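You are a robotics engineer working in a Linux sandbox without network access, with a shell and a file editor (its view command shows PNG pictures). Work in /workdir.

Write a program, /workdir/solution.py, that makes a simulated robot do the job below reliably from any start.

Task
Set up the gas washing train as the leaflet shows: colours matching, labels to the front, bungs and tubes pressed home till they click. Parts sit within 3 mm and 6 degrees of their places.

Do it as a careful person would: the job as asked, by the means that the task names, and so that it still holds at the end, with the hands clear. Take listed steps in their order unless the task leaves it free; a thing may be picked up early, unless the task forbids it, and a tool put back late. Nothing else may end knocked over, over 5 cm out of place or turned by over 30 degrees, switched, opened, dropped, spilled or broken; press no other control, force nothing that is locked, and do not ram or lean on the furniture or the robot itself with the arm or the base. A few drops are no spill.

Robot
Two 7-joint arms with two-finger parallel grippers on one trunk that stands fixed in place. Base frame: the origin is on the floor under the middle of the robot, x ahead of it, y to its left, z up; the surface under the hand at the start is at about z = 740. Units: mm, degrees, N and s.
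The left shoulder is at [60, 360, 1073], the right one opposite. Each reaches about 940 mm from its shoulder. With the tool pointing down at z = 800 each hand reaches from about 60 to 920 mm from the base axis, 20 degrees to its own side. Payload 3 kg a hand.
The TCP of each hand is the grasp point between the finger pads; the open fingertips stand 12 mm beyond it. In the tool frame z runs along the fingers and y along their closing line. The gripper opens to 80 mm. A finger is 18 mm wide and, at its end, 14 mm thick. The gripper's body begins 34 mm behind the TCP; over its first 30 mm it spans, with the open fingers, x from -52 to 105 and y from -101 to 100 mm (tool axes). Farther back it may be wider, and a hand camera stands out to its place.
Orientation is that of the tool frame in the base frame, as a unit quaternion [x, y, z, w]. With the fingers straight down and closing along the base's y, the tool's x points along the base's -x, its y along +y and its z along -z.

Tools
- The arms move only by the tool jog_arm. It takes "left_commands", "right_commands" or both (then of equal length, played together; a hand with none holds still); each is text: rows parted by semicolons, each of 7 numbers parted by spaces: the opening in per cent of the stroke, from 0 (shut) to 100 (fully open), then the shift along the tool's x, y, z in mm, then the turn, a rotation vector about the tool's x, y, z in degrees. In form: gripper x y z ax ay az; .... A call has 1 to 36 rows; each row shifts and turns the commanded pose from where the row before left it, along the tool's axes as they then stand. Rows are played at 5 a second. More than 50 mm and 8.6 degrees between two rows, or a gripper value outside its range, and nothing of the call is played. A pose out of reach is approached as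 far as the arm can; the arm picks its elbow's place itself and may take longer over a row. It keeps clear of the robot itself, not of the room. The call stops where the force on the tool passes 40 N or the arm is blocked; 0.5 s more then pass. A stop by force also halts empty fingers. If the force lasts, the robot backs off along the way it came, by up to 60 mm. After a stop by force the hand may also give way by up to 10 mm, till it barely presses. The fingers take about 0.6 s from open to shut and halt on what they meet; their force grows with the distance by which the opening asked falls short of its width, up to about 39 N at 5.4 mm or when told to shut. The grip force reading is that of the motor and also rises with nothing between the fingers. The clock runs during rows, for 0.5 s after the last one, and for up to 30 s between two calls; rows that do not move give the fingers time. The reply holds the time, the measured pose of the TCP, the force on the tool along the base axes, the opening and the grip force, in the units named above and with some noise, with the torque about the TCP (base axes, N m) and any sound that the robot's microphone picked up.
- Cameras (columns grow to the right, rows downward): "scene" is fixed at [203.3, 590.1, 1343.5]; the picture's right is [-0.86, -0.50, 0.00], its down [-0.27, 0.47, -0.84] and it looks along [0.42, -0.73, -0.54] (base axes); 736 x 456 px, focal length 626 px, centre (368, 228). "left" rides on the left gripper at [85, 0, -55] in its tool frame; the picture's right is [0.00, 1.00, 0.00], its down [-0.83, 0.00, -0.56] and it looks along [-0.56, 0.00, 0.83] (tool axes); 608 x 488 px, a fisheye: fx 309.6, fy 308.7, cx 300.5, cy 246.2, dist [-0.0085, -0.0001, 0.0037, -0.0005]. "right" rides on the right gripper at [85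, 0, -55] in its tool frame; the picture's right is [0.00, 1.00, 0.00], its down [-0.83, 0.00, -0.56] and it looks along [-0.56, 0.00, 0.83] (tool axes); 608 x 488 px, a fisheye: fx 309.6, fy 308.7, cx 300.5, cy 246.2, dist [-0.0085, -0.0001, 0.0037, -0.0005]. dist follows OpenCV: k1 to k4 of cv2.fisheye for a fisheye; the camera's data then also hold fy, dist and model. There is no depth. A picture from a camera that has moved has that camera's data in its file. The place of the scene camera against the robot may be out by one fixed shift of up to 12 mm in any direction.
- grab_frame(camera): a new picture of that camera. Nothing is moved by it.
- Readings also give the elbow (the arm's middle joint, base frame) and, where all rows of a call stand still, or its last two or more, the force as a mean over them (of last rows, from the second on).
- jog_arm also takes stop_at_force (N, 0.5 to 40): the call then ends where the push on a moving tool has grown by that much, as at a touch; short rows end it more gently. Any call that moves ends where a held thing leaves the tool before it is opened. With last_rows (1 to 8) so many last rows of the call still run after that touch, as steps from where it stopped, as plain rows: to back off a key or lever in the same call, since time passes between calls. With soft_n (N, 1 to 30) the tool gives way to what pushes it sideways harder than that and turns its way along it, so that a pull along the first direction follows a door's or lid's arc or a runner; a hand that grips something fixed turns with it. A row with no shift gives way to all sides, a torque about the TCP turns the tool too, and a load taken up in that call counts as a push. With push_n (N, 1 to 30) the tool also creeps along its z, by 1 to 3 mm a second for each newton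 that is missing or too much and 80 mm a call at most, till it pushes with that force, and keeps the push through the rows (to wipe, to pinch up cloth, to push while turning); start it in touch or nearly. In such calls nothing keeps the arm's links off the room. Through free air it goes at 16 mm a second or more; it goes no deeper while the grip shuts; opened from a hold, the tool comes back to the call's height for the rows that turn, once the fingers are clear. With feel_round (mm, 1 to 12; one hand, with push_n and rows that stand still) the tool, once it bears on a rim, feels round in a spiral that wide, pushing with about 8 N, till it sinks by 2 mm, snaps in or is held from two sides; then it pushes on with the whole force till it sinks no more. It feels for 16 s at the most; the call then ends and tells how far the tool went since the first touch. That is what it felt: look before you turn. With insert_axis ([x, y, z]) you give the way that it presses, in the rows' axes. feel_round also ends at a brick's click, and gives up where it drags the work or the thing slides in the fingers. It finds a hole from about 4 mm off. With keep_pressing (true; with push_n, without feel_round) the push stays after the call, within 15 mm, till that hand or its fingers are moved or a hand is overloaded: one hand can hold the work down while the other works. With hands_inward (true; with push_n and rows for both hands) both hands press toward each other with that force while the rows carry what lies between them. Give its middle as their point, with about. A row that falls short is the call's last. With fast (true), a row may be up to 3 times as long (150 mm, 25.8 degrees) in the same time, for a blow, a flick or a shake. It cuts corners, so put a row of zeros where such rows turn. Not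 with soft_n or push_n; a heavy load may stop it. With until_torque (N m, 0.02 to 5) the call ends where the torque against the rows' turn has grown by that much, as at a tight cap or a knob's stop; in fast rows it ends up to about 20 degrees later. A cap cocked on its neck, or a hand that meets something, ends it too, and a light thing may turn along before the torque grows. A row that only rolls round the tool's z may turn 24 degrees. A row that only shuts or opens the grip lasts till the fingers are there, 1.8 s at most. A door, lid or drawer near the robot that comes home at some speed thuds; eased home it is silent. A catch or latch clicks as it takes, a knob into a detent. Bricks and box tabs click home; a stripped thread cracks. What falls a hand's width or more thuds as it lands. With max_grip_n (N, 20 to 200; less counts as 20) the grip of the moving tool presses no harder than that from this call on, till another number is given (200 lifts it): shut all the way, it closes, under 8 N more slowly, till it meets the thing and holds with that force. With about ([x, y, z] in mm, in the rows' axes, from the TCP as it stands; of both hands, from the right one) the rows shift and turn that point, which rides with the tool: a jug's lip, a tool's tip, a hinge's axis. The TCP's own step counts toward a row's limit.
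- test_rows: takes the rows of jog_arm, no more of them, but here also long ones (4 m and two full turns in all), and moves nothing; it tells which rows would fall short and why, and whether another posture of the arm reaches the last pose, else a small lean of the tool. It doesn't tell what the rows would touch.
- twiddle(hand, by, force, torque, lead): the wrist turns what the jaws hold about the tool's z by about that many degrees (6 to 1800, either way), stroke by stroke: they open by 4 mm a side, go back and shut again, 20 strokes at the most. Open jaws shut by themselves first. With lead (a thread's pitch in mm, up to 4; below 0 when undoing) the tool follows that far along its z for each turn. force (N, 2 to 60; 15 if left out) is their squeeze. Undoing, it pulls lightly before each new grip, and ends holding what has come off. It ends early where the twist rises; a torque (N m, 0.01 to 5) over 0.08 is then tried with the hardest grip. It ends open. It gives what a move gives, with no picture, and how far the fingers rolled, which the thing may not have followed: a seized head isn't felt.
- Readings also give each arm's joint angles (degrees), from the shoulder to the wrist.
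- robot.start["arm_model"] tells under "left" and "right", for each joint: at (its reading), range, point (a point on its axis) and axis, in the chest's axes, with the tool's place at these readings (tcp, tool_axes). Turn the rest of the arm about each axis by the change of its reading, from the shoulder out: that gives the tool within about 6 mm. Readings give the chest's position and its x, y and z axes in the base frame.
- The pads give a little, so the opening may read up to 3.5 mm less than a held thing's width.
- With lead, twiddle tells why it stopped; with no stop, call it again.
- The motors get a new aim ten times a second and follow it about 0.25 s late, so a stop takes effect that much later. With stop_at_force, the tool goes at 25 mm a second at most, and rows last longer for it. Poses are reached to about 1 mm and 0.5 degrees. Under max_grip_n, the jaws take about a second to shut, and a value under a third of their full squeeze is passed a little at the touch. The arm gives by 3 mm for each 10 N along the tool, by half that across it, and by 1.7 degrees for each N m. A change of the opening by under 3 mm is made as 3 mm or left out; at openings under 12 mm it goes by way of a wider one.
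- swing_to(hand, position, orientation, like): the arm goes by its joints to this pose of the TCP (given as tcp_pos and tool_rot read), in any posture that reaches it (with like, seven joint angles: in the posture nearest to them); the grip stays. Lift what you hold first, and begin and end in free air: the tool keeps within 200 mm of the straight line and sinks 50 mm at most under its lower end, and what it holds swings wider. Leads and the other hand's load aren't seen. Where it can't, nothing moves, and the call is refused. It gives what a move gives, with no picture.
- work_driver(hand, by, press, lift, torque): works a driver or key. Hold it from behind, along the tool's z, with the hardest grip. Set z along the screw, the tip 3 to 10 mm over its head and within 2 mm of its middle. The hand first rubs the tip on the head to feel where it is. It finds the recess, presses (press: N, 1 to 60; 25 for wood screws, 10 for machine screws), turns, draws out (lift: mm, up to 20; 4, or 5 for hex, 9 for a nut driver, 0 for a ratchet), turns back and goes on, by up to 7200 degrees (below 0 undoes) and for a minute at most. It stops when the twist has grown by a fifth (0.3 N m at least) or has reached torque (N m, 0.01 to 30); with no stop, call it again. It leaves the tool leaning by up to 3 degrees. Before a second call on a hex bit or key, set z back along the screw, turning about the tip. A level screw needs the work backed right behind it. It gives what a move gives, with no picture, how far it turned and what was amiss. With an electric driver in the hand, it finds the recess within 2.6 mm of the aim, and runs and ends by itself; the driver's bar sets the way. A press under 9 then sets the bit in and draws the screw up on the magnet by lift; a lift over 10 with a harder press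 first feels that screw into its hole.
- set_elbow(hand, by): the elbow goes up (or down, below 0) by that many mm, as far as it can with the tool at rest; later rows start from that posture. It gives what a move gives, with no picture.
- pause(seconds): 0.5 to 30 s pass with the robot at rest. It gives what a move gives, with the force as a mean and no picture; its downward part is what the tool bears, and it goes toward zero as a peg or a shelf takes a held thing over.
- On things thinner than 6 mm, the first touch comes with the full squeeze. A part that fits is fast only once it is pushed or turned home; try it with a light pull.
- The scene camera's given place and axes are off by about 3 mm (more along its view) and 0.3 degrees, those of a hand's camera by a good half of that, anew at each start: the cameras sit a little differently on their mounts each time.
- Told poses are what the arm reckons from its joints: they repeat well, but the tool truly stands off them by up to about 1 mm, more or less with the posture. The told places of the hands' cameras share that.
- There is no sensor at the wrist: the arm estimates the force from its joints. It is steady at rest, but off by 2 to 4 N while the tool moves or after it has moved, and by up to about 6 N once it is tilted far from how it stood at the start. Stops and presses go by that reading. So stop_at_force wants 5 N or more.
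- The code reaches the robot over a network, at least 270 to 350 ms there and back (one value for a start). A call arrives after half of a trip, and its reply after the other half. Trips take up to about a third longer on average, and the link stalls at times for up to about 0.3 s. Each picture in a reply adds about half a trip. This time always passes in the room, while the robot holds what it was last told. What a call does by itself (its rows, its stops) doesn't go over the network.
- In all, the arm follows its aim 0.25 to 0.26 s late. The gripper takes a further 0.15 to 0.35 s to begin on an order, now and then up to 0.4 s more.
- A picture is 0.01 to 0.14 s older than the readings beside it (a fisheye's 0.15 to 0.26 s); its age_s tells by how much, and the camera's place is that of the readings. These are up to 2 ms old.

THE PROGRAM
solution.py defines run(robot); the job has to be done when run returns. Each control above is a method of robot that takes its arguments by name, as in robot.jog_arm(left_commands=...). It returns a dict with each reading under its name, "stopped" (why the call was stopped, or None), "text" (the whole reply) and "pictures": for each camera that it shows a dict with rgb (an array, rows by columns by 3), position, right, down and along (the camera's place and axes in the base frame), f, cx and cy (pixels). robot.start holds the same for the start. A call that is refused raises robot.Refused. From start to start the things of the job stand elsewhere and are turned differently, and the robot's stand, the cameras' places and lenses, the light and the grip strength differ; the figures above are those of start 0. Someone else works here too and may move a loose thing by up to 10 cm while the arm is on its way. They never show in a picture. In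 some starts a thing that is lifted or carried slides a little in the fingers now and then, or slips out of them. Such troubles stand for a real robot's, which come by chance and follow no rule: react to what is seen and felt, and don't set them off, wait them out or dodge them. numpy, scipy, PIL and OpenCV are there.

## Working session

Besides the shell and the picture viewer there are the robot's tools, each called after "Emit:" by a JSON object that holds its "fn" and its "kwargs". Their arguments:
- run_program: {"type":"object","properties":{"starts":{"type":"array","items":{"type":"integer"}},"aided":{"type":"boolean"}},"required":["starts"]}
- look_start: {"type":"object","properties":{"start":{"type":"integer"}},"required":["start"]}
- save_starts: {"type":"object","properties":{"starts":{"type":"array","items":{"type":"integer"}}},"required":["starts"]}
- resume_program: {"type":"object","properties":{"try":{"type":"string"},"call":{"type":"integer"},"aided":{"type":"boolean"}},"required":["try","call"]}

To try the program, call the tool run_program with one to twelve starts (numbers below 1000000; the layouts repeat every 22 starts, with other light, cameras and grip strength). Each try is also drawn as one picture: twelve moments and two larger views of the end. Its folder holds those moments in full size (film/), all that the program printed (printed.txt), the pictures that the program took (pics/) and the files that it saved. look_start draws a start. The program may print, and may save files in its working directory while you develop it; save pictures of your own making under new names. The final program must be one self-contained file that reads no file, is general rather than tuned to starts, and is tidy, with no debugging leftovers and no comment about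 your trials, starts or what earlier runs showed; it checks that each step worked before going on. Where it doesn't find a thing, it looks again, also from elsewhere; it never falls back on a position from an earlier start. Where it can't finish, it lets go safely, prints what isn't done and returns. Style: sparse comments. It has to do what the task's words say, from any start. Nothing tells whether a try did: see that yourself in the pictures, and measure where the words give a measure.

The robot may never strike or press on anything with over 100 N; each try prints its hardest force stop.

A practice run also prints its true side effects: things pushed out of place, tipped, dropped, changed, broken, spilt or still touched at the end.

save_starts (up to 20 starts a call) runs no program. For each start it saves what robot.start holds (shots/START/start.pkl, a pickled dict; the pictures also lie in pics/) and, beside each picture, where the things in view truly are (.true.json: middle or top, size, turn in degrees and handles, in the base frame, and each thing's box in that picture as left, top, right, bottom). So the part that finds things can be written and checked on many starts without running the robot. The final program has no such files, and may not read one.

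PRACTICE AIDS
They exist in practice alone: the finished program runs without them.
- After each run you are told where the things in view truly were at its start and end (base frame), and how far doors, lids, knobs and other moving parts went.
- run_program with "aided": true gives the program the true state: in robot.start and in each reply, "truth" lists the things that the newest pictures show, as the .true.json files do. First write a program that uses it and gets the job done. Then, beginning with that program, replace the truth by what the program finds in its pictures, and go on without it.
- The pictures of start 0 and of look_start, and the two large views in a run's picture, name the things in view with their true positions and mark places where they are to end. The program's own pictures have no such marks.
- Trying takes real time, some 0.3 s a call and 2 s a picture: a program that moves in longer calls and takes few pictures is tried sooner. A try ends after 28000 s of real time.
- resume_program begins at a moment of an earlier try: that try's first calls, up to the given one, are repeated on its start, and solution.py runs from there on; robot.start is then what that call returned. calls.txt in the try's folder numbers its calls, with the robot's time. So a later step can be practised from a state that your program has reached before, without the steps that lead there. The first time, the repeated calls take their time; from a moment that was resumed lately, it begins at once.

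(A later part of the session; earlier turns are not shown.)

```bash
cd /workdir && cat src/a_base.py src/b_camera.py
```

```text
"""Sets up the gas washing train: bottles, bungs, link tubes, thistle funnel, drying tube."""
import collections
import contextlib
import copy
import itertools

import cv2
import numpy as np
from scipy import ndimage
from scipy.optimize import least_squares, linear_sum_assignment
from scipy.spatial.transform import Rotation

HANDS = ("left", "right")
COLOURS = ("red", "blue", "yellow")
TABLE = 740.0
X, Y, Z = np.eye(3)


def unit(v):
    return v / np.maximum(np.linalg.norm(v, axis=-1, keepdims=True), 1e-9)


def wrap(angle, period=360.0):
    return (angle + period / 2) % period - period / 2


def heading(angle):
    return np.array([np.cos(np.radians(angle)), np.sin(np.radians(angle)), 0.0])


def bearing(v):
    return float(np.degrees(np.arctan2(v[1], v[0])))


def turn(axis, angle):
    return Rotation.from_rotvec(np.radians(angle) * np.asarray(axis, float)).as_matrix()


def rotvec(matrix):
    return np.degrees(Rotation.from_matrix(matrix).as_rotvec())


def frame(position=(0, 0, 0), rotation=np.eye(3)):
    pose = np.eye(4)
    pose[:3, :3], pose[:3, 3] = rotation, position
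    return pose


def upright(x, y, z, yaw):
    return frame((x, y, z), turn(Z, yaw))


def inverse(pose):
    return frame(-pose[:3, :3].T @ pose[:3, 3], pose[:3, :3].T)


def apply(pose, points):
    return np.asarray(points, float) @ pose[:3, :3].T + pose[:3, 3]


def shifted(pose, offset):
    return frame(pose[:3, 3] + offset, pose[:3, :3])


def raised(poses, height):
    poses = np.array(poses)
    poses[..., 2, 3] += height
    return poses


def nudged(pose, x):
    """The pose moved by x[:3] and turned by the rotation vector x[3:], in its own axes."""
    return pose @ frame(x[:3], Rotation.from_rotvec(np.radians(x[3:6])).as_matrix())


def gap(a, b):
    """Distance and angle between two poses."""
    return np.linalg.norm(a[:3, 3] - b[:3, 3]), np.linalg.norm(rotvec(a[:3, :3].T @ b[:3, :3]))


def lean(pose):
    return float(np.degrees(np.arccos(np.clip(pose[2, 2], -1, 1))))


def plate(points, half_x, half_y, corner=0.0):
    """Signed distance in the plane from a rectangle with round corners."""
    x, y = np.abs(points[..., 0]) - half_x + corner, np.abs(points[..., 1]) - half_y + corner
    return np.hypot(np.maximum(x, 0), np.maximum(y, 0)) + np.minimum(np.maximum(x, y), 0) - corner


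def solid(centre, half, corner=0.0, rotation=np.eye(3)):
    """A box whose upright edges are rounded: a cylinder, if they are rounded all the way."""
    return frame(centre, rotation), np.array(half, float), corner


def distance(shape, points):
    pose, half, corner = shape
    local = (points - pose[:3, 3]) @ pose[:3, :3]
    flat, high = plate(local, half[0], half[1], corner), np.abs(local[..., 2]) - half[2]
    return np.hypot(np.maximum(flat, 0), np.maximum(high, 0)) + np.minimum(np.maximum(flat, high), 0)


# ---------------------------------------------------------------- pictures

DOWN = np.diag([-1.0, 1.0, -1.0])
MOUNT = frame((85, 0, -55), turn(Y, -34.18) @ np.array([Y, -X, Z]).T)
STRENGTHS = {"redness": (1, -1, 0), "blueness": (-1, 0, 1), "yellowness": (0.5, 0.5, -1), "warmth": (1, 0, -1),
             "red fill": (0, -1, 0), "blue fill": (-1, 0, 0), "yellow fill": (0, 0, -1), "white fill": (0, 0, 1)}
TINTS = {"red tint": (1, 0.4), "blue tint": (-0.5, 0.5), "yellow tint": (0, -1), "white tint": (-0.5, 0.5)}
TABLE_RGB = np.array([94.0, 111.0, 106.0])


def told_pose(picture):
    u, _, vt = np.linalg.svd(np.array([picture["right"], picture["down"], picture["along"]], float).T)
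    return frame(picture["position"], u @ vt)


def sample(image, pixels):
    flat = np.asarray(pixels, np.float32).reshape(-1, 2)
    flat = np.pad(flat, ((0, -len(flat) % 256), (0, 0))).reshape(-1, 256, 2)
    values = cv2.remap(image, flat, None, cv2.INTER_LINEAR, borderMode=cv2.BORDER_REPLICATE)
    values = values.reshape((-1,) + image.shape[2:])[:int(np.prod(pixels.shape[:-1]))]
    return values.reshape(pixels.shape[:-1] + image.shape[2:])


def white_balance(pictures):
    """Gains that give the bench, which fills most of these pictures, its usual tint."""
    bench = np.median(np.concatenate([p["rgb"][30:330, 120:480].reshape(-1, 3) for p in pictures]), 0)
    return TABLE_RGB / bench


class View:
    """A hand camera's picture with the camera's pose."""

    def __init__(self, picture, pose, opening=80.0, balance=np.ones(3), hand=None, mount=MOUNT):
        self.rgb = (picture["rgb"] * balance).astype(np.float32)
        self.pose, self.eye, self.opening, self.hand = pose, pose[:3, 3], opening, hand
        self.focal = np.array([picture["f"], picture["fy"]])
        self.centre = np.array([picture["cx"], picture["cy"]]) - 0.5
        self.dist = np.asarray(picture["dist"], float)
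        self.free = self.free_mask(inverse(mount))
        self.channels = {}

    def stretch(self, angle):
        k, a = self.dist, angle * angle
        return 1 + a * (k[0] + a * (k[1] + a * (k[2] + a * k[3])))

    def pixels(self, d):
        r = np.hypot(d[..., 0], d[..., 1]) + 1e-9
        angle = np.minimum(np.arctan2(r, d[..., 2]), 1.6)
        return self.centre + self.focal * d[..., :2] * (angle * self.stretch(angle) / r)[..., None]

    def project(self, points):
        return self.pixels((np.asarray(points, float) - self.eye) @ self.pose[:3, :3])

    def rays(self, pixels):
        xy = (np.asarray(pixels, float) - self.centre) / self.focal
        r = np.linalg.norm(xy, axis=-1, keepdims=True) + 1e-9
        angle = r / self.stretch(r / self.stretch(r))
        return np.concatenate([xy / r * np.sin(angle), np.cos(angle)], -1) @ self.pose[:3, :3].T

    def on_level(self, pixels, z):
        d = self.rays(pixels)
        return self.eye + d * ((z - self.eye[2]) / np.minimum(d[..., 2], -1e-3))[..., None]

    def free_mask(self, to_camera):
        """The pixels that show the room and not the gripper or the lens's dark corners."""
        h, w = self.rgb.shape[:2]
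        mask = np.zeros((h, w), np.uint8)
        cv2.circle(mask, tuple(int(c) for c in self.centre), 318, 1, -1)
        edge = [(19, y, -31) for y in np.linspace(-130, 130, 15)]
        body = np.vstack([self.pixels(apply(to_camera, edge)), [(w, h), (0, h)]])
        cv2.fillPoly(mask, [body.astype(np.int32)], 0)
        for side in (-1, 1):
            for rings in (((-1, 15.5, 12.5), (-1, 16, -7)), ((7, 16, -5), (14, 29, -24), (5, 29, -36))):
                corners = [(x, side * (self.opening / 2 + y), z)
                           for *ys, z in rings for y in ys for x in (-10.5, 10.5)]
                hull = cv2.convexHull(self.pixels(apply(to_camera, corners)).astype(np.int32))
                cv2.fillConvexPoly(mask, hull, 0)
        mask[[0, 1, -2, -1]] = 0
        mask[:, [0, 1, -2, -1]] = 0
        return mask.astype(np.float32)

    def moved(self, pose):
        """The same picture with the camera's pose given in other axes."""
        view = copy.copy(self)
        view.pose, view.eye = pose, pose[:3, 3]
        return view

    def without(self, solids):
        """The same picture with these solids masked out."""
        view = copy.copy(self)
        view.free = self.free.copy()
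        for pose, half, corner in solids:
            rim = np.array([np.clip((half[0] + 2) * heading(a) * (1 if corner == half[0] else 2), -half - 2, half + 2)
                            for a in range(0, 360, 15)])
            points = apply(pose, np.vstack([rim + z * (half[2] + 1) * Z for z in np.linspace(-1, 1, 5)]))
            cv2.fillConvexPoly(view.free, cv2.convexHull(self.project(points).astype(np.int32)), 0)
        return view

    def shows(self, pixels):
        return sample(self.free, pixels) > 0.99

    def __getitem__(self, name):
        """A channel of the picture: brightness, or how much each pixel has of a colour (0 to 1)."""
        if name not in self.channels:
            self.channels[name] = channel(self.rgb, name).astype(np.float32)
        return self.channels[name]

    def warp(self, name, points):
        """A channel's values at points of the room, and which of these points are in view."""
        pixels = self.project(points)
        return sample(self.rgb if name == "rgb" else self[name], pixels), self.shows(pixels)


def ramp(value, low, high):
    return np.clip((value - low) / (high - low), 0, 1)


def channel(rgb, name):
    """Brightness, the strength of a colour (for edges), or how surely a pixel is of a colour (0 to 1)."""
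    if name == "light":
        return np.log(rgb.mean(2) + 12)
    if name == "pallor":
        return np.log(rgb[..., 2] + 12)
    if name == "dark":
        light = cv2.GaussianBlur(channel(rgb, "light"), (0, 0), 0.7)
        return ramp(cv2.morphologyEx(light, cv2.MORPH_BLACKHAT, np.ones((15, 15))), 0.08, 0.45)
    if name == "glint":
        pallor = cv2.GaussianBlur(channel(rgb, "pallor"), (0, 0), 1.0)
        return ramp(cv2.morphologyEx(pallor, cv2.MORPH_TOPHAT, np.ones((13, 13))), 0.03, 0.2)
    if name in STRENGTHS:
        return rgb @ np.float32(STRENGTHS[name]) / 100
    red, green, blue = np.moveaxis(np.log(cv2.GaussianBlur(rgb, (0, 0), 0.7) + 6), 2, 0)
    r, b = red - green, blue - green
    if name in TINTS:
        return TINTS[name][0] * r + TINTS[name][1] * b
    if name == "red":
        return ramp(r - 0.7 * np.abs(b), 0.05, 0.6)
    if name == "blue":
        return ramp(np.minimum(b, -r), 0.06, 0.42)
    if name == "yellow":
        return ramp(-b - 1.5 * np.abs(r - 0.1), 0.22, 0.65)
    if name == "wood":
        return ramp(r, 0.0, 0.12) * ramp(-b, 0.05, 0.18) * ramp(-b - 1.5 * r, 0.45, 0.3) * ramp(r + b, 0.3, 0.15)
    if name == "white":
        return ramp(np.hypot(r - 0.02, b + 0.02), 0.24, 0.1)
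    if name == "bench":
        return ramp(np.abs(r + 0.2), 0.14, 0.09) * ramp(np.abs(b + 0.03), 0.2, 0.13)
    raise KeyError(name)


def floor_grid(xs, ys, z):
    return np.stack(np.broadcast_arrays(np.asarray(xs)[:, None], np.asarray(ys)[None, :], z), -1)


# ---------------------------------------------------------------- fitting outlines to edges

def segment(a, b, outward, count, trim=0.12):
    """Points along an edge, its direction, and the direction toward the brighter side."""
    a, b = np.asarray(a, float), np.asarray(b, float)
    points = a + np.linspace(trim, 1 - trim, count)[:, None] * (b - a)
    return np.stack([points, np.tile(unit(b - a), (count, 1)), np.tile(outward, (count, 1))])


def circle(centre, radius, sign, count, start=0.0, end=360.0):
    a = np.radians(np.linspace(start, end, count, endpoint=False) + (end - start) / count / 2)
    radial = np.stack([np.cos(a), np.sin(a), 0 * a], 1)
    return np.stack([np.asarray(centre) + radius * radial, np.cross(Z, radial), sign * radial])


def bore(centre, eye, count=14):
    """The dark part of a chamfered hole in a level face as seen from the eye, darker inside."""
    outline = circle((0, 0, 0), 3.05, 1, count)
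    points = outline[0] + 0.8 * (eye - centre) / (eye - centre)[2] * (1, 1, 0)
    outline[0] = centre + points * np.minimum(4.2 / np.linalg.norm(points, axis=1, keepdims=True), 1)
    return outline


def rod_outline(a, b, radius_a, radius_b, eye, count=6):
    """The silhouette of a round rod as seen from the eye, brighter inside."""
    axis = unit(b - a)
    side = unit(np.cross(axis, eye - a))
    toward = np.cross(side, axis)
    graze = np.arccos(np.clip(radius_a / ((eye - a) @ toward), 0, 0.99))
    lines = [segment(a + radius_a * n, b + radius_b * n, -n, count)
             for n in (np.cos(graze) * toward + k * np.sin(graze) * side for k in (-1, 1))]
    for end, radius, out in ((a, radius_a, -axis), (b, radius_b, axis)):
        sweep = np.linspace(-0.8, 0.8, count)[:, None]
        angle = np.pi - sweep * (np.pi - graze) if (eye - end) @ out > 0 else sweep * graze
        radial = np.cos(angle) * toward + np.sin(angle) * side
        lines.append(np.stack([end + radius * radial, np.cross(axis, radial), -unit(radial + out)]))
    return np.concatenate(lines, 1)


def placed(outline, pose):
    return np.stack([apply(pose, outline[0]), outline[1] @ pose[:3, :3].T, outline[2] @ pose[:3, :3].T])


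def find_edges(view, name, outline, reach, floor, masked=True):
    """For each outline point, the strongest rise of a channel across it, within reach pixels."""
    points, tangent, outward = outline
    at = view.project(points)
    along = unit(view.project(points + 0.2 * tangent) - at)
    normal = np.stack([-along[:, 1], along[:, 0]], 1)
    normal *= np.sign(((view.project(points + 0.2 * outward) - at) * normal).sum(1))[:, None]
    steps = np.arange(-reach - 1, reach + 1.01, 0.5)
    line = at[:, None] + steps[None, :, None] * normal[:, None]
    profile = sum(sample(view[name], line + w * along[:, None]) for w in (-1, 0, 1)) / 3
    slope = 2 * ndimage.gaussian_filter1d(profile, 1.6, axis=1, order=1)
    best = (slope * np.exp(-0.35 * (steps / reach) ** 2))[:, 2:-2].argmax(1) + 2
    low, peak, high = (slope[np.arange(len(at)), best + k] for k in (-1, 0, 1))
    offset = steps[best] + 0.5 * np.clip(0.5 * (low - high) / np.minimum(low - 2 * peak + high, -1e-9), -1, 1)
    seen = (view.shows(at) if masked else np.ones(len(at), bool)) & np.isfinite(floor)
    good = seen & (peak > floor) & (peak >= 0.97 * np.maximum(low, high))
    return at + offset[:, None] * normal, normal, good, seen


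def fit_outline(views, outlines, start, spread, reaches=(8, 4, 2)):
    """Adjusts the numbers x till outlines(x, view), a list of (channel, floor, outline), lie on edges.

    Returns x and the share of the points in view that ended on an edge."""
    x, share = np.array(start, float), 0.0
    for reach in reaches:
        found = [[find_edges(v, name, outline, reach, floor, v.hand is not None)
                  for name, floor, outline in outlines(x, v)] for v in views]

        def misfit(x):
            parts = [((view.project(outline[0][good]) - at[good]) * normal[good]).sum(1)
                     for view, edges in zip(views, found)
                     for (_, _, outline), (at, normal, good, _) in zip(outlines(x, view), edges)]
            return np.concatenate(parts + [0.3 * (x - start) / spread])

        result = least_squares(misfit, x, loss="cauchy", f_scale=max(0.4, reach / 5), max_nfev=12)
        seen = sum(edge[3].sum() for edges in found for edge in edges)
        x, share = result.x, (np.abs(result.fun[:-len(x)]) < 0.9).sum() / max(seen, 12)
    return x, share


def calibrate_mount(pictures, opening):
    """The camera's true place on the gripper, from where the black finger pads lie in its pictures."""
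    a, b, c, d, e, f = np.array([(8.8, 9.12, 9.72), (8.8, -0.8, 9.39), (8.8, 9.4, -5.43), (8.8, 8.1, -5.83),
                                 (-8.8, 8.42, -5.44), (-8.8, 0.1, -5.47)]) + opening / 2 * Y
    pad = np.concatenate([segment(a, b, Z, 8, 0.15), segment(a, c, Y, 12, 0.15),
                          segment(d, e, Y, 12, 0.15), segment(e, f, -X, 6, 0.15)], 1)
    pads = np.concatenate([pad, pad * (1, -1, 1)], 1)

    def mount(x):
        return nudged(MOUNT, (x[0], x[1], x[2], 0, 0, x[3]))

    x, share = fit_outline([View(p, MOUNT) for p in pictures],
                           lambda x, _: [("light", 0.04, placed(pads, MOUNT @ inverse(mount(x))))],
                           np.zeros(4), np.array([5, 5, 5, 0.3]), (14, 8, 4, 2))
    return mount(x) if share > 0.6 else MOUNT
```

```bash
cd /workdir && cat src/c_arm.py src/d_find.py
```

```text
# ---------------------------------------------------------------- arms

def tool_rotation(yaw, tilt=(0.0, 0.0, 0.0)):
    """Fingers down, turned by yaw about the vertical, then tilted by a level rotation vector."""
    return Rotation.from_rotvec(np.radians(tilt)).as_matrix() @ turn(Z, yaw) @ DOWN


def yaw_and_tilt(rotation):
    axis = np.cross(-Z, rotation[:, 2])
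    tilt = unit(axis) * np.degrees(np.arctan2(np.linalg.norm(axis), -rotation[2, 2]))
    return bearing(Rotation.from_rotvec(-np.radians(tilt)).as_matrix() @ -rotation[:, 0]), tilt


def between(a, b, step, laps=0):
    """Poses from a (left out) to b, no farther apart than step, with laps extra whole turns of the wrist."""
    (yaw0, tilt0), (yaw1, tilt1) = yaw_and_tilt(a[:3, :3]), yaw_and_tilt(b[:3, :3])
    spin, shift = wrap(yaw1 - yaw0) + 360 * laps, b[:3, 3] - a[:3, 3]
    count = int(np.ceil(max(np.linalg.norm(shift) / step, (abs(spin) + np.linalg.norm(tilt1 - tilt0)) / 8.0, 1)))
    return [frame(a[:3, 3] + s * shift, tool_rotation(yaw0 + s * spin, tilt0 + s * (tilt1 - tilt0)))
            for s in np.arange(1, count + 1) / count]


class Kinematics:
    def __init__(self, model, chest):
        self.zero = np.array(model["at"])
        self.low, self.high = (np.array(model["range"]) + (5, -5)).T
        self.low[3] = 30
        self.points = apply(chest, model["point"])
        self.axes = unit(np.array(model["axis"]) @ chest[:3, :3].T)
        self.tool = chest @ frame(model["tcp"], Rotation.from_matrix(np.array(model["tool_axes"]).T).as_matrix())
        self.shoulder = self.points[0]

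    def forward(self, q):
        """Tool poses, joint points and joint axes for rows of joint angles."""
        change = np.radians(q - self.zero)
        rotation, origin = np.tile(np.eye(3), (len(q), 1, 1)), np.zeros((len(q), 3))
        points, axes = np.empty((2, len(q), 7, 3))
        for j, (point, axis) in enumerate(zip(self.points, self.axes)):
            points[:, j], axes[:, j] = origin + rotation @ point, rotation @ axis
            k, a = np.cross(np.eye(3), axis), change[:, j, None, None]
            rotation = rotation @ (np.eye(3) + np.sin(a) * k + (1 - np.cos(a)) * (k @ k))
            origin = points[:, j] - rotation @ point
        poses = np.tile(np.eye(4), (len(q), 1, 1))
        poses[:, :3, :3], poses[:, :3, 3] = rotation @ self.tool[:3, :3], origin + rotation @ self.tool[:3, 3]
        return poses, points, axes

    def seeds(self, poses):
        wrist = poses[:, :3, 3] - 200 * poses[:, :3, 2] - self.shoulder
        q = np.tile([0.0, 25, 0, 105, 0, 50, 0], (len(poses), 1))
        q[:, 0] = np.degrees(np.arctan2(wrist[:, 1], wrist[:, 0])) * self.axes[0, 2]
        now = self.forward(q)[0]
        left = np.einsum("nji,njk->nik", now[:, :3, :3], poses[:, :3, :3])
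        spin = np.degrees(np.arctan2(left[:, 1, 0] - left[:, 0, 1], left[:, 0, 0] + left[:, 1, 1]))
        middle = (self.low[6] + self.high[6]) / 2
        q[:, 6] = middle + wrap(spin * np.sign(self.axes[6] @ self.tool[:3, 2]) - middle)
        return q

    def step(self, poses, q, wish):
        """Joint angles nearer to the poses by the least change from the wished one, and how far off q was."""
        now, points, axes = self.forward(q)
        spin = Rotation.from_matrix(poses[:, :3, :3] @ now[:, :3, :3].transpose(0, 2, 1)).as_rotvec()
        error = np.hstack([(poses[:, :3, 3] - now[:, :3, 3]) / 300, spin])
        jac = np.concatenate([np.cross(axes, now[:, None, :3, 3] - points) / 300, axes], 2).transpose(0, 2, 1)
        need = error - np.einsum("nij,nj->ni", jac, wish)
        gram = jac @ jac.transpose(0, 2, 1) + 1e-3 * np.eye(6)
        move = wish + np.einsum("nij,ni->nj", jac, np.linalg.solve(gram, need[..., None])[..., 0])
        move /= np.maximum(np.abs(move).max(1, keepdims=True) / 0.35, 1)
        return np.clip(q + np.degrees(move), self.low, self.high), np.linalg.norm(error, axis=1)

    def solve(self, poses, q=None, rounds=22):
        """Joint angles with the elbow up for each pose, and how awkward they are (inf: out of reach)."""
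        poses = np.asarray(poses)
        q = self.seeds(poses) if q is None else np.array(q, float)
        for k in range(rounds):
            q, error = self.step(poses, q, np.radians(q) * (0, 0, -0.3, 0, 0, 0, 0) * (k < rounds - 4))
        margin = np.minimum(q - self.low, self.high - q)
        cost = (ramp(margin, np.array([15, 15, 15, 22, 15, 25, 12]), 0) ** 2).sum(1) + (q[:, 4] / 90) ** 2
        return q, np.where(error < 0.004, cost, np.inf)

    def follow(self, q, path):
        """The joint angles along a path if the elbow is kept up; None if the arm can't follow it."""
        rows = [np.array(q, float)]
        for pose in path[1::2] + path[-1:]:
            q, cost = self.solve([pose], rows[-1:], 8)
            if not np.isfinite(cost[0]):
                return None
            rows.append(q[0])
        return np.array(rows)

    def drift(self, q, path):
        """The joint angles along a path as the arm picks them itself, and how far they swing the elbow sideways."""
        rows = [np.array([q], float)]
        for pose in path:
            rows.append(self.step(pose[None], rows[-1], np.zeros((1, 7)))[0])
        points = self.forward(np.vstack(rows))[1] - self.shoulder
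        return np.vstack(rows), np.abs((points[:, 3] * unit(np.cross(Z, points[:, 4]))).sum(1))


class Arm:
    def __init__(self, robot, name, readings):
        self.robot, self.name, self.readings = robot, name, readings
        self.side = 1 if name == "left" else -1
        start = robot.start
        self.kinematics = Kinematics(start["arm_model"][name],
                                     frame(start["chest position"], np.array(start["chest axes"]).T))
        self.aim = self.pose
        self.opening = 80.0 if self.width > 78 else self.width
        self.told_mount = inverse(self.pose) @ told_pose(start["pictures"][name])
        self.mount, self.balance = MOUNT, np.ones(3)
        self.heard = ""

    @property
    def pose(self):
        rotation = Rotation.from_quat(self.readings[self.name + "_tool_rot"]).as_matrix()
        return frame(self.readings[self.name + "_tcp_pos"], rotation)

    @property
    def width(self):
        return self.readings[self.name + "_width"]

    @property
    def joints(self):
        return np.array(self.readings[self.name + "_joint angles"])

    @property
    def force(self):
        return np.array(self.readings[self.name + "_contact_force"])

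    def note(self, reply):
        self.readings.update(reply)
        self.heard += " " + str(reply.get("heard") or "")
        return reply.get("stopped")

    def play(self, path, **options):
        """Moves through the poses, one a row. Returns why the move was stopped, or None."""
        for first in range(0, len(path), 36):
            rows, poses = [], [self.aim] + path[first:first + 36]
            for a, b in zip(poses, poses[1:]):
                step = inverse(a) @ b
                values = [self.opening / 0.8, *step[:3, 3], *rotvec(step[:3, :3])]
                rows.append(" ".join(f"{v:.3f}" for v in values))
            stopped = self.note(self.robot.jog_arm(**{self.name + "_commands": ";".join(rows)}, **options))
            self.track(poses, stopped or "push_n" in options)
            if stopped:
                return stopped
        return None

    def track(self, poses, cut_short):
        """Keeps the estimate of the commanded pose, from which the next rows start, in step with the arm."""
        now, aim = self.pose, poses[-1]
        distance, angle = gap(now, aim)
        if cut_short or distance > 3 or angle > 1.5:
            nearest = min(poses, key=lambda pose: sum(gap(pose, now)))
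            self.aim = frame(now[:3, 3], (nearest if gap(nearest, now)[1] < 1 else now)[:3, :3])
        elif gap(poses[0], aim)[0] > 1:
            error = inverse(aim) @ now
            self.aim = nudged(aim, np.r_[0.4 * error[:3, 3], 0.15 * rotvec(error[:3, :3])])
        else:
            self.aim = aim

    def sweep(self, path, room):
        """Plays a path through free air, raising the elbow again where it drifts aside or runs out of room."""
        while path:
            q, sway = self.kinematics.drift(self.joints, path)
            astray = (sway > 70) | ((sway > 12) & (room(q) < 0))
            count = min(max(np.argmax(np.r_[astray[1:], True]), 3), len(path))
            stopped = self.play(path[:count])
            if stopped:
                return stopped
            path = path[count:]
            if path or astray[count] or sway[count] > 45:
                self.raise_elbow()
        return None

    def raise_elbow(self):
        q, cost = self.kinematics.solve([self.aim], [self.joints])
        if np.isfinite(cost[0]):
            with contextlib.suppress(self.robot.Refused):
                self.note(self.robot.swing_to(hand=self.name, position=self.aim[:3, 3].tolist(), like=q[0].tolist(),
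                                              orientation=Rotation.from_matrix(self.aim[:3, :3]).as_quat().tolist()))

    def move(self, pose, step=35.0, **options):
        return self.play(between(self.aim, pose, step), **options)

    def settle(self, pose, point):
        """Takes out most of what is left of the error at a point of the tool's frame."""
        miss = apply(pose, point) - apply(self.pose, point)
        if np.linalg.norm(miss) > 0.6:
            self.play([shifted(self.aim, 0.7 * miss)])

    def rest(self, rows=3, **options):
        return self.play([self.aim] * rows, **options)

    def grip(self, opening, **options):
        was_holding = self.opening == 0
        self.opening = float(np.clip(opening, 0, 80))
        self.rest(3, **options)
        if was_holding and gap(self.aim, self.pose)[0] > 1:
            self.aim = frame(self.pose[:3, 3], self.aim[:3, :3])

    def picture(self):
        return self.robot.grab_frame(camera=self.name)["pictures"][self.name]

    def view(self, picture=None):
        picture = picture or self.picture()
        pose = told_pose(picture) @ inverse(self.told_mount) @ self.mount
        return View(picture, pose, self.width, self.balance, self.name, self.mount)


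# ---------------------------------------------------------------- finding things

def mosaic(views, name, points):
    """A channel at points of the room, as a mean over the views in which near ones count most."""
    total, weight = 0.0, 0.0
    for view in views:
        value, seen = view.warp(name, points)
        share = seen * (300 / np.maximum(np.linalg.norm(points - view.eye, axis=-1), 200)) ** 3
        total, weight = total + share * value, weight + share
    return (total / (weight + 0.03)).astype(np.float32)


def match(image, grid, pattern, size, yaws=(0.0,), count=1, apart=30.0):
    """The best places (score, x, y, yaw) for a pattern, which gives masks of what is on and off it."""
    step = grid[1, 0, 0] - grid[0, 0, 0]
    span = step * np.arange(-int(size / step), int(size / step) + 1)
    best, best_yaw = np.full(image.shape, -9.0), np.zeros(image.shape)
    for yaw in yaws:
        on, off = pattern(floor_grid(span, span, 0) @ turn(Z, yaw))
        score = cv2.filter2D(image, -1, (on / on.sum() - off / off.sum()).astype(np.float32))
        best_yaw[score > best] = yaw
        best = np.maximum(best, score)
    peaks = []
    for _ in range(count):
        at = np.unravel_index(best.argmax(), best.shape)
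        peaks.append((best[at], grid[at][0], grid[at][1], best_yaw[at]))
        best[np.linalg.norm(grid - grid[at], axis=-1) < apart] = -9
    return peaks


def patch(half_x, half_y, corner=0.0, band=10.0):
    def pattern(points):
        distance = plate(points, half_x, half_y, corner)
        return distance < 0, (distance > 1) & (distance < band)
    return pattern


def nearest_views(views, point, count):
    """The views that show a point from nearest."""
    showing = [v for v in views if v.shows(v.project([point]))[0]]
    return sorted(showing, key=lambda v: np.linalg.norm(v.eye - point))[:count]


def fit_level(views, outlines, pose, spread=(10, 10, 5), reaches=(8, 4, 2)):
    """Fits outlines(pose, view) by shifting the pose level and turning it about the vertical."""
    def moved(x):
        return frame(pose[:3, 3] + (x[0], x[1], 0), turn(Z, x[2]) @ pose[:3, :3])

    x, share = fit_outline(views, lambda x, view: outlines(moved(x), view), np.zeros(3), np.array(spread), reaches)
    return moved(x), share


def rectangle(centre, half_x, half_y, sign, counts):
    corners = np.asarray(centre) + np.array([(1, -1, 0), (1, 1, 0), (-1, 1, 0), (-1, -1, 0)]) * (half_x, half_y, 0)
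    return np.concatenate([segment(corners[k], corners[(k + 1) % 4], sign * out, counts[k % 2])
                           for k, out in enumerate((X, Y, -X, -Y))], 1)


def tray_outlines(pose, view):
    pockets = np.concatenate([rectangle((x, 0, 23), 25.75, 25.75, 1, (7, 7)) for x in (-90, 0, 90)], 1)
    return [("light", 0.02, placed(pockets, pose))]


def rack_outlines(pose, view):
    return [("warmth", 0.03, placed(rectangle((0, 0, 86), 168, 12, -1, (4, 30)), pose))]


class Bench:
    """What stays put: tray, rack, leaflet, side wall and whatever else stands about."""

    def __init__(self, views):
        self.grid = grid = floor_grid(np.arange(300, 1130, 3.0), np.arange(-720, 720, 3.0), TABLE)
        self.covered = covered = self.hidden(views, grid)
        wood = covered * ramp(mosaic(views, "wood", grid), 0.2, 0.6)
        across = np.arange(-130, -50, 1.5)

        def best(image, pattern, size, outlines=None):
            score, x, y, yaw = match(image, grid, pattern, size, across)[0]
            pose = upright(x, y, TABLE, yaw)
            if outlines:
                pose, _ = fit_level(nearest_views(views, pose[:3, 3], 5), outlines, pose, (3, 3, 2), (4, 2))
            self.sureness = min(self.sureness, score)
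            return pose

        def easel(points):
            on, off = patch(210, 96, band=15)(points)
            return on & (points[..., 1] < -30), off & (points[..., 1] < -30)

        self.sureness = 1.0
        self.tray = best(wood, patch(152, 40), 175, tray_outlines)
        self.rack = best(wood * ~self.under(self.tray, 154, 41), patch(170, 30), 190, rack_outlines)
        covered[self.under(self.tray, 162, 50) | self.under(self.rack, 180, 40)] = 0
        self.leaflet = best(covered, easel, 255)
        covered[self.under(self.leaflet, 222, 200)] *= grid[self.under(self.leaflet, 222, 200)][:, 0] < self.leaflet[0, 3] - 150
        self.wall = grid[0, np.argmax(covered[35:165].mean(0) < 0.5), 1]
        covered[grid[..., 1] < self.wall + 15] = 0
        self.clutter = []

    @staticmethod
    def hidden(views, points, grounds=("bench",)):
        """1 where no view looks past a point at one of these grounds."""
        seen = [np.prod(view.warp(ground, points), 0) for view in views for ground in grounds]
        return 1 - np.max(seen, 0).astype(np.float32)

    def under(self, pose, half_x, half_y):
        return plate(apply(inverse(pose), self.grid), half_x, half_y) < 0

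    def note_clutter(self, views, parts):
        """Takes what covers the bench and is no part of the job for an obstacle, as high as it may be."""
        covered = self.covered > 0.5
        for part in parts:
            if part.pose is not None:
                covered &= ~self.under(upright(*part.pose[:3, 3], 0), 36, 36)
        covered &= (self.grid[..., 0] > 380) & (self.grid[..., 0] < 1000) & (self.grid[..., 1] < 560)
        labels, count = ndimage.label(ndimage.binary_opening(ndimage.binary_closing(covered), np.ones((4, 4))))
        for k in range(1, count + 1):
            cells = self.grid[labels == k]
            heights = np.arange(30, 160, 10.0)
            filled = (self.hidden(views, cells + heights[:, None, None] * Z, ("bench", "wood")) > 0.5).sum(1)
            top = heights[np.argmax(np.r_[filled[:-1] < 0.02 * len(cells) + 10, True])]
            (x, y), (length, width), yaw = cv2.minAreaRect(cells[:, :2].astype(np.float32))
            self.clutter.append(solid((x, y, TABLE), (length / 2 + 3, width / 2 + 3, top), 0, turn(Z, yaw)))

    def solids(self):
        tray = [solid((0, 0, 11.5), (135, 40, 11.5)), solid((0, 0, 4), (153, 40, 4))]
        rack = [solid((0, 0, 2.5), (171, 31, 2.5)), solid((0, 0, 75), (169, 12, 11)),
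                solid((-164, 0, 40), (5, 12, 40)), solid((164, 0, 40), (5, 12, 40))]
        leaflet = [solid(apply(frame((0, -100, 0), turn(X, -30)), (0, 40, 155)), (211, 40, 155), 0, turn(X, -30))]
        groups = ((self.tray, tray), (self.rack, rack), (self.leaflet, leaflet),
                  (np.eye(4), [solid((600, self.wall - 200, 1000), (900, 200, 900))] + self.clutter))
        return [(pose @ own, half, corner) for pose, shapes in groups for own, half, corner in shapes]
```

```bash
cd /workdir && cat src/e_parts.py
```

```text
# ---------------------------------------------------------------- parts

def search_grid(near, step, z):
    if near is None:
        return floor_grid(np.arange(330, 1000, step), np.arange(-520, 480, step), z)
    span = np.arange(-140, 140, step)
    return floor_grid(near[0] + span, near[1] + span, z)


def pointing(axis):
    """A rotation whose z is the axis and whose y is level."""
    side = unit(np.cross(Z, axis) + 1e-6 * Y)
    return np.array([np.cross(side, axis), side, axis]).T


def hold(point, yaw, pitch=0.0, roll=0.0):
    """A tool pose from above, leaning by pitch about its closing line and by roll across it."""
    return frame(point, tool_rotation(yaw) @ turn(X, roll) @ turn(Y, pitch))


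class Part:
    """A part's shape, how to find it and how to hold it. Its z points up when it is in place."""
    rods, round, clicks, lift, tip = (), False, 1, 30, (0, 0, 0)
    play = (3, 0.5, 3, 1, 4, 1)

    def __init__(self, name, colour, place, seats=()):
        self.name, self.colour, self.place, self.seats = name, colour, place, seats
        self.pose, self.done, self.shifts = None, False, 0

    def solids_at(self, pose):
        return [(pose @ own, half, corner) for own, half, corner in self.solids]

    def outlines(self, pose, view):
        eye = apply(inverse(pose), view.eye)
        lines = [rod_outline(np.array(a, float), np.array(b, float), radius, radius, eye) for a, b, radius in self.rods]
        return [(self.colour + " tint", 0.015, placed(np.concatenate(lines, 1), pose))]

    def held_outlines(self, pose, view):
        return self.outlines(pose, view)

    def fit(self, views, pose):
        return fit_level(views, self.outlines, pose, reaches=(12, 6, 3, 2))

    def refit(self, views, bench):
        return self.fit(views, self.pose)

    def shown(self, view, pose):
        """The share of the part's outline in view that lies on or near an edge."""
        hits, count = 0, 0
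        for name, floor, outline in self.outlines(pose, view):
            at, normal, good, seen = find_edges(view, name, outline, 4, floor)
            hits += (good & (np.linalg.norm(at - view.project(outline[0]), axis=1) < 2.5)).sum()
            count += seen.sum()
        return hits / count if count > 8 else 1.0

    def fit_held(self, views, grasp):
        """The grasp as it truly is, from views given in the tool's frame."""
        def pose(x):
            return nudged(np.eye(4), x) @ inverse(grasp)

        x, share = fit_outline(views, lambda x, view: self.held_outlines(pose(x), view), np.zeros(6),
                               np.array(self.play) / 3, (16, 8, 4, 2))
        return inverse(pose(x)), share

    def find(self, views, bench, near=None):
        """The part's pose, or None if the views don't show it."""
        guess = self.guess(views, bench, near)
        if guess is None:
            return None
        pose, share = self.fit(nearest_views(views, guess[:3, 3], 4), guess)
        return pose if share > 0.3 else guess

    def home(self, tray, views=()):
        """Where the part goes, from what it goes into, which the views (if any) show."""
        pose = tray @ self.place
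        if all(seat.done for seat, _ in self.seats):
            points = [seat.opening(views, x) for seat, x in self.seats]
            pose[:2, 3] = np.mean(points, 0)[:2]
            if len(points) == 2:
                pose[:3, :3] = turn(Z, bearing(points[1] - points[0]))
        return pose

    def resting(self, x, y, yaw):
        """The part's pose when it is put down on the bench; None if it can't be."""
        return None


class Bottle(Part):
    """Origin under its foot; the label faces -y."""
    solids = [solid((0, 0, 30), (25, 25, 30), 6), solid((0, 0, 63), (25, 25, 5), 25), solid((0, 0, 74), (22, 22, 10), 22)]
    catches, clicks = (17,), 0

    def grasps(self, fitting):
        for pitch in (0, -15, 15, -30, 30):
            yield hold(57 * Z + pitch / 3.5 * Y, 90, pitch), 50, abs(pitch) / 12
        for yaw, pitch in itertools.product(range(0, 360, 15), (0, -15, 15, -30, 30)) if not fitting else ():
            yield hold(80 * Z, yaw, pitch), 43, 1 + abs(pitch) / 12

    def resting(self, x, y, yaw):
        return upright(x, y, TABLE, yaw)

    def home(self, tray, views=()):
        def outlines(pose, view):
            return [("light", 0.02, placed(rectangle((0, 0, 17), 25.75, 25.75, 1, (14, 14)), pose))]

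        pose = tray @ self.place
        seen, share = fit_level(views, outlines, pose, (2, 2, 0.05), (4, 2)) if views else (pose, 0)
        return seen if share > 0.3 else pose

    def opening(self, views, x):
        if views:
            pose, share = self.fit(views, self.pose)
            if share > 0.3 and gap(pose, self.pose)[0] < 3:
                self.pose = pose
        return self.pose[:3, 3]

    def guess(self, views, bench, near):
        def ring(points):
            r = np.linalg.norm(points, axis=-1)
            return np.abs(r - 19) < 2.2, (r < 12) | (np.abs(r - 25.5) < 2.5)

        grid = search_grid(near, 2.0, TABLE + 81)
        rims = [(x, y) for score, x, y, _ in match(mosaic(views, "dark", grid), grid, ring, 30, count=4, apart=45)
                if score > 0.27]
        if not rims:
            return None
        yaws = np.arange(0, 360, 4.0)
        labels = np.array([[self.label_scores(views, rim, yaws, colour) for rim in rims] for colour in COLOURS])
        colours, chosen = linear_sum_assignment(labels.max(2), maximize=True)
        for colour, k in zip(colours, chosen):
            if COLOURS[colour] == self.colour:
                return upright(*rims[k], TABLE, yaws[labels[colour, k].argmax()])
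        return None

    @staticmethod
    def label_scores(views, rim, yaws, colour):
        """How well a label of this colour shows on the bottle, for each way it may be turned."""
        spots = [(x, -25.2, z) for x in (-12, -4, 4, 12, -21, 21) for z in (33, 43, 53)]
        points = np.array([apply(upright(*rim, TABLE, yaw), spots) for yaw in yaws])
        normals, middle = np.array([heading(yaw - 90) for yaw in yaws]), np.array([*rim, TABLE + 43])
        total, weight = np.zeros((2, len(yaws)))
        for view in nearest_views(views, middle, 8):
            value, seen = view.warp(colour, points)
            facing = normals @ unit(view.eye - middle)
            share = seen.mean(1) * np.maximum(facing - 0.1, -0.15 * facing)
            total += share * (value[:, :12].mean(1) - 0.7 * value[:, 12:].mean(1))
            weight += share
        return total / (weight + 0.1)

    def outlines(self, pose, view):
        label = placed(rectangle((0, 0, 0), 16, 14, -1, (9, 10)), pose @ frame((0, -25.2, 43), turn(X, 90)))
        facing = -unit(view.eye - apply(pose, (0, -25, 43))) @ pose[:3, 1]
        return [("light", 0.03, placed(circle((0, 0, 80.3), 21.4, 1, 30), pose)),
                (self.colour + "ness", 0.015 if facing > 0.15 else np.inf, label)]

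    def held_outlines(self, pose, view):
        return self.outlines(pose, view)[1:]

    def fit(self, views, pose):
        return fit_level(views, self.outlines, pose, (10, 10, 10), (8, 4, 2))


class Bung(Part):
    """Origin in the middle of its top; the off-centre hole lies along x."""
    solids = [solid((0, 0, -13), (19.6, 19.6, 13), 19.6)]
    catches, play = (12,), (3, 0.5, 3, 1, 4, 6)

    def grasps(self, fitting):
        for yaw, pitch in itertools.product(range(0, 360, 15), (0, -15, 15, -30, 30)[:3 if fitting else 5]):
            yield hold((2 + abs(pitch) / 10) * Z, yaw, pitch), 39, abs(pitch) / 5 + abs(wrap(yaw - 90)) / 150

    def resting(self, x, y, yaw):
        return upright(x, y, TABLE + 26, yaw)

    def opening(self, views, x):
        if views:
            pose, share = fit_level(views, lambda p, view: self.outlines(p, view, (x,)), self.pose, (2, 2, 2), (5, 3, 2))
            if share > 0.3 and gap(pose, self.pose)[0] < 3:
                self.pose = pose
        return apply(self.pose, x * X)

    def guess(self, views, bench, near):
        grid = search_grid(near, 3.0, TABLE + 26)
        score, x, y, _ = match(mosaic(views, self.colour, grid), grid, patch(19, 19, 19, 12), 33)[0]
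        return upright(x, y, TABLE + 26, 0) if score > 0.35 else None

    def outlines(self, pose, view, holes=(0, 11)):
        eye = apply(inverse(pose), view.eye)
        lines = [circle((0, 0, 0), 19.6, -1, 32)] + [bore(x * X, eye) for x in holes]
        return [(self.colour + "ness", 0.03, placed(np.concatenate(lines, 1), pose))]

    def held_outlines(self, pose, view):
        eye = apply(inverse(pose), view.eye)
        holes = np.concatenate([bore(x * X, eye) for x in (0, 11)], 1)
        return [(self.colour + " fill", 0.03, placed(rod_outline(-26 * Z, 0 * Z, 15.6, 19.6, eye, 10), pose)),
                ("light", 0.03, placed(holes, pose))]

    def fit(self, views, pose):
        pose, _ = fit_level(views, lambda p, view: self.outlines(p, view, ()), pose, reaches=(10, 5))
        yaws = np.arange(0, 360, 3.0)
        spots = np.array([11 * heading(a) for a in yaws])[:, None] + circle((0, 0, 0), 2, 1, 6)[0]
        strength = mosaic(views, self.colour + "ness", apply(pose, spots)).mean(1)
        return fit_level(views, self.outlines, pose @ upright(0, 0, 0, yaws[strength.argmin()]), reaches=(3, 2))


class Link(Part):
    """Origin in the middle of its sleeve; the long leg hangs at +x."""
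    rods = (((-24, 0, 0), (24, 0, 0), 5.9), ((39.5, 0, -30), (39.5, 0, -24), 5), ((-39.5, 0, -30), (-39.5, 0, -24), 5))
    solids = [solid((0, 0, 0), (6, 6, 42.5), 6, turn(Y, 90)), solid((39.5, 0, -54), (4, 4, 54), 4),
              solid((-39.5, 0, -30), (4, 4, 30), 4)]
    catches, lift, tip, play = (78, 30), 93, (39.5, 0, -108), (3, 0.5, 2, 4, 4, 1)

    def grasps(self, fitting):
        for yaw, pitch, roll in itertools.product((180, 0), (0, -15, 15, -30, 30), (-20, 20, -30, 30, -40, 40)):
            pose = hold((0, 0, 0), yaw, pitch, roll)
            yield shifted(pose, -2 * pose[:3, 2]), 12, abs(pitch) / 12 + (abs(roll) - 20) / 12 + 0.7 * (yaw == 0)

    def guess(self, views, bench, near):
        grid = search_grid(near, 2.0, TABLE + 116)
        score, x, y, yaw = match(mosaic(views, self.colour, grid), grid, patch(24, 6), 38, np.arange(-130, -50, 4.0))[0]
        return upright(x, y, TABLE + 116, yaw) if score > 0.3 else None


class DryingTube(Part):
    """Origin under its collar."""
    rods, round = (((0, 0, 0), (0, 0, 6), 5.2),), True
    solids = [solid((0, 0, 4.5), (4, 4, 34.5), 4), solid((0, 0, 56.5), (9, 9, 17.5), 9)]
    catches, lift, tip = (30,), 45, (0, 0, -30)

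    def grasps(self, fitting):
        for yaw, pitch in itertools.product(range(0, 360, 30), (0, -15, 15, -30, 30, -45, 45)):
            yield hold(59 * Z, yaw, pitch), 17.5, abs(pitch) / 15

    def guess(self, views, bench, near):
        feet = apply(bench.rack, np.arange(-160, 160, 1.0)[:, None] * X + 86 * Z)

        def around(name, height, radius):
            return mosaic(views, name, feet[:, None] + circle((0, 0, height), radius, 1, 8)[0]).mean(1)

        score = (around("white", 5, 3.5) - around("white", 0, 10)) * around("white", 72, 4)
        return frame(feet[score.argmax()], bench.rack[:3, :3]) if score.max() > 0.1 else None

    def fit(self, views, pose):
        return fit_level(views, self.outlines, pose, (10, 10, 0.01), (5, 3, 2))


class Funnel(Part):
    """Origin under its collar; the bulb lies along z."""
    rods, round = (((0, 0, 0), (0, 0, 6), 5.2),), True
    solids = [solid((0, 0, -16), (3, 3, 62), 3), solid((0, 0, 3), (5.2, 5.2, 3), 5.2),
              solid((0, 0, 50), (10, 10, 4), 10), solid((0, 0, 65), (15.5, 15.5, 12), 15.5)]
    catches, tip = (78,), (0, 0, -78)

    def grasps(self, fitting):
        """By the bulb. To be fitted, it is held so that the hand's camera sees the stem's tip."""
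        def by_bulb(skew, roll, pitch, flip, rise):
            rotation = turn(X, skew) @ turn(Z, roll) @ turn(Y, pitch) @ np.array([flip * Z, -flip * Y, X]).T
            return frame(62 * Z - rise * X, rotation)

        for roll, pitch in itertools.product((0, -8, 8), (47, 43)):
            yield by_bulb(0, roll, pitch, -1, 2), 31, abs(roll) / 10 + (47 - pitch) / 4 + 2 * (not fitting)
        if not fitting:
            for skew, pitch, flip in itertools.product(range(-60, 61, 10), range(-30, 31, 10), (1, -1)):
                yield by_bulb(skew, 0, pitch, flip, 2), 31 + min(abs(skew) / 4, 8), abs(skew) / 20 + abs(pitch) / 20

    def resting(self, x, y, yaw):
        return frame((x, y, TABLE + 9.5), pointing(np.cos(0.087) * heading(yaw) + np.sin(0.087) * Z))

    def guess(self, views, bench, near):
        spots = []
        for z in TABLE + np.arange(9, 36, 8.0):
            grid = search_grid(near, 2.5, z)
            peaks = match(mosaic(views, "red", grid), grid, patch(5, 5, 5, 9), 15, count=5)
            spots += [(score, x, y, z) for score, x, y, _ in peaks if score > 0.1]
        collars = []
        for _, *spot in sorted(spots, reverse=True):
            if len(collars) < 4 and all(np.linalg.norm(spot - c) > 25 for c in collars):
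                collars.append(np.array(spot))
        score, pose = max((self.along_stem(nearest_views(views, c, 6), c) for c in collars),
                          key=lambda found: found[0], default=(0, None))
        return pose if score > 0.22 else None

    @staticmethod
    def along_stem(views, collar):
        """Looks for the pale stem through a red spot and for the bulb at its end. Returns a score and the pose."""
        span = np.arange(-7, 7.1, 1.0)
        cloud = collar + np.stack(np.meshgrid(span, span, span), -1).reshape(-1, 3)
        redness = mosaic(views, "red", cloud)
        collar = np.average(cloud, 0, np.maximum(redness - 0.7 * redness.max(), 0) + 1e-9)
        axes = np.array([np.cos(p) * heading(a) + np.sin(p) * Z
                         for a in np.arange(0, 360, 2.0) for p in np.radians(np.arange(-19, 24, 3.0))])
        sides = unit(np.cross(Z, axes))

        def glint(along, across):
            return mosaic(views, "glint", collar + np.asarray(along)[:, None, None] * axes + across * sides).mean(0)

        stem, bulb = np.r_[np.arange(-78, -8, 6.0), np.arange(9, 42, 6.0)], np.arange(52, 72, 6.0)
        score = glint(stem, 0) - (glint(stem, -8) + glint(stem, 8)) / 2
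        score += sum(glint(bulb, k) - glint(-bulb, k) for k in (-11, -7, 7, 11)) / 8
        sunk = TABLE - collar[2] + np.maximum(15.5 - 62 * axes[:, 2], 3 + 81 * axes[:, 2])
        score -= 0.04 * np.maximum(sunk - 2, 0)
        best = score.argmax()
        return score[best] * redness.max(), frame(collar - 3 * axes[best], pointing(axes[best]))

    def outlines(self, pose, view):
        eye = apply(inverse(pose), view.eye)
        stem = [rod_outline(a * Z, b * Z, 2.3, 2.3, eye, n)[:, :2 * n] for a, b, n in ((-84, 2, 14), (6, 46, 6))]
        return super().outlines(pose, view) + [("pallor", 0.006, placed(np.concatenate(stem, 1), pose))]

    def refit(self, views, bench):
        guess = self.guess(views, bench, self.pose[:3, 3]) if len(views) == 2 else None
        return self.fit(views, self.pose if guess is None else guess)

    def fit(self, views, pose):
        x, share = fit_outline(views, lambda x, view: self.outlines(nudged(pose, np.r_[x, 0]), view),
                               np.zeros(5), np.array([2, 3, 3, 2, 1]), (5, 3, 2))
        pose = nudged(pose, np.r_[x, 0])
        return frame(pose[:3, 3], pointing(pose[:3, 2])), share


def parts_list():
    """The parts in the leaflet's order, each with its place in the tray's frame and the openings it goes into."""
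    bottles = [Bottle(c + " bottle", c, frame((x, 0, 6))) for c, x in zip(COLOURS, (-90, 0, 90))]
    red, blue, yellow = [Bung(b.colour + " bung", b.colour, raised(b.place, 98), [(b, 0)]) for b in bottles]
    return bottles + [red, blue, yellow,
                      Link("blue link tube", "blue", frame((-39.5, 0, 134)), [(red, 11), (blue, 0)]),
                      Link("yellow link tube", "yellow", frame((50.5, 0, 134)), [(blue, 11), (yellow, 0)]),
                      Funnel("thistle funnel", "red", frame((-90, 0, 104)), [(red, 0)]),
                      DryingTube("drying tube", "white", frame((101, 0, 104)), [(yellow, 11)])]
```

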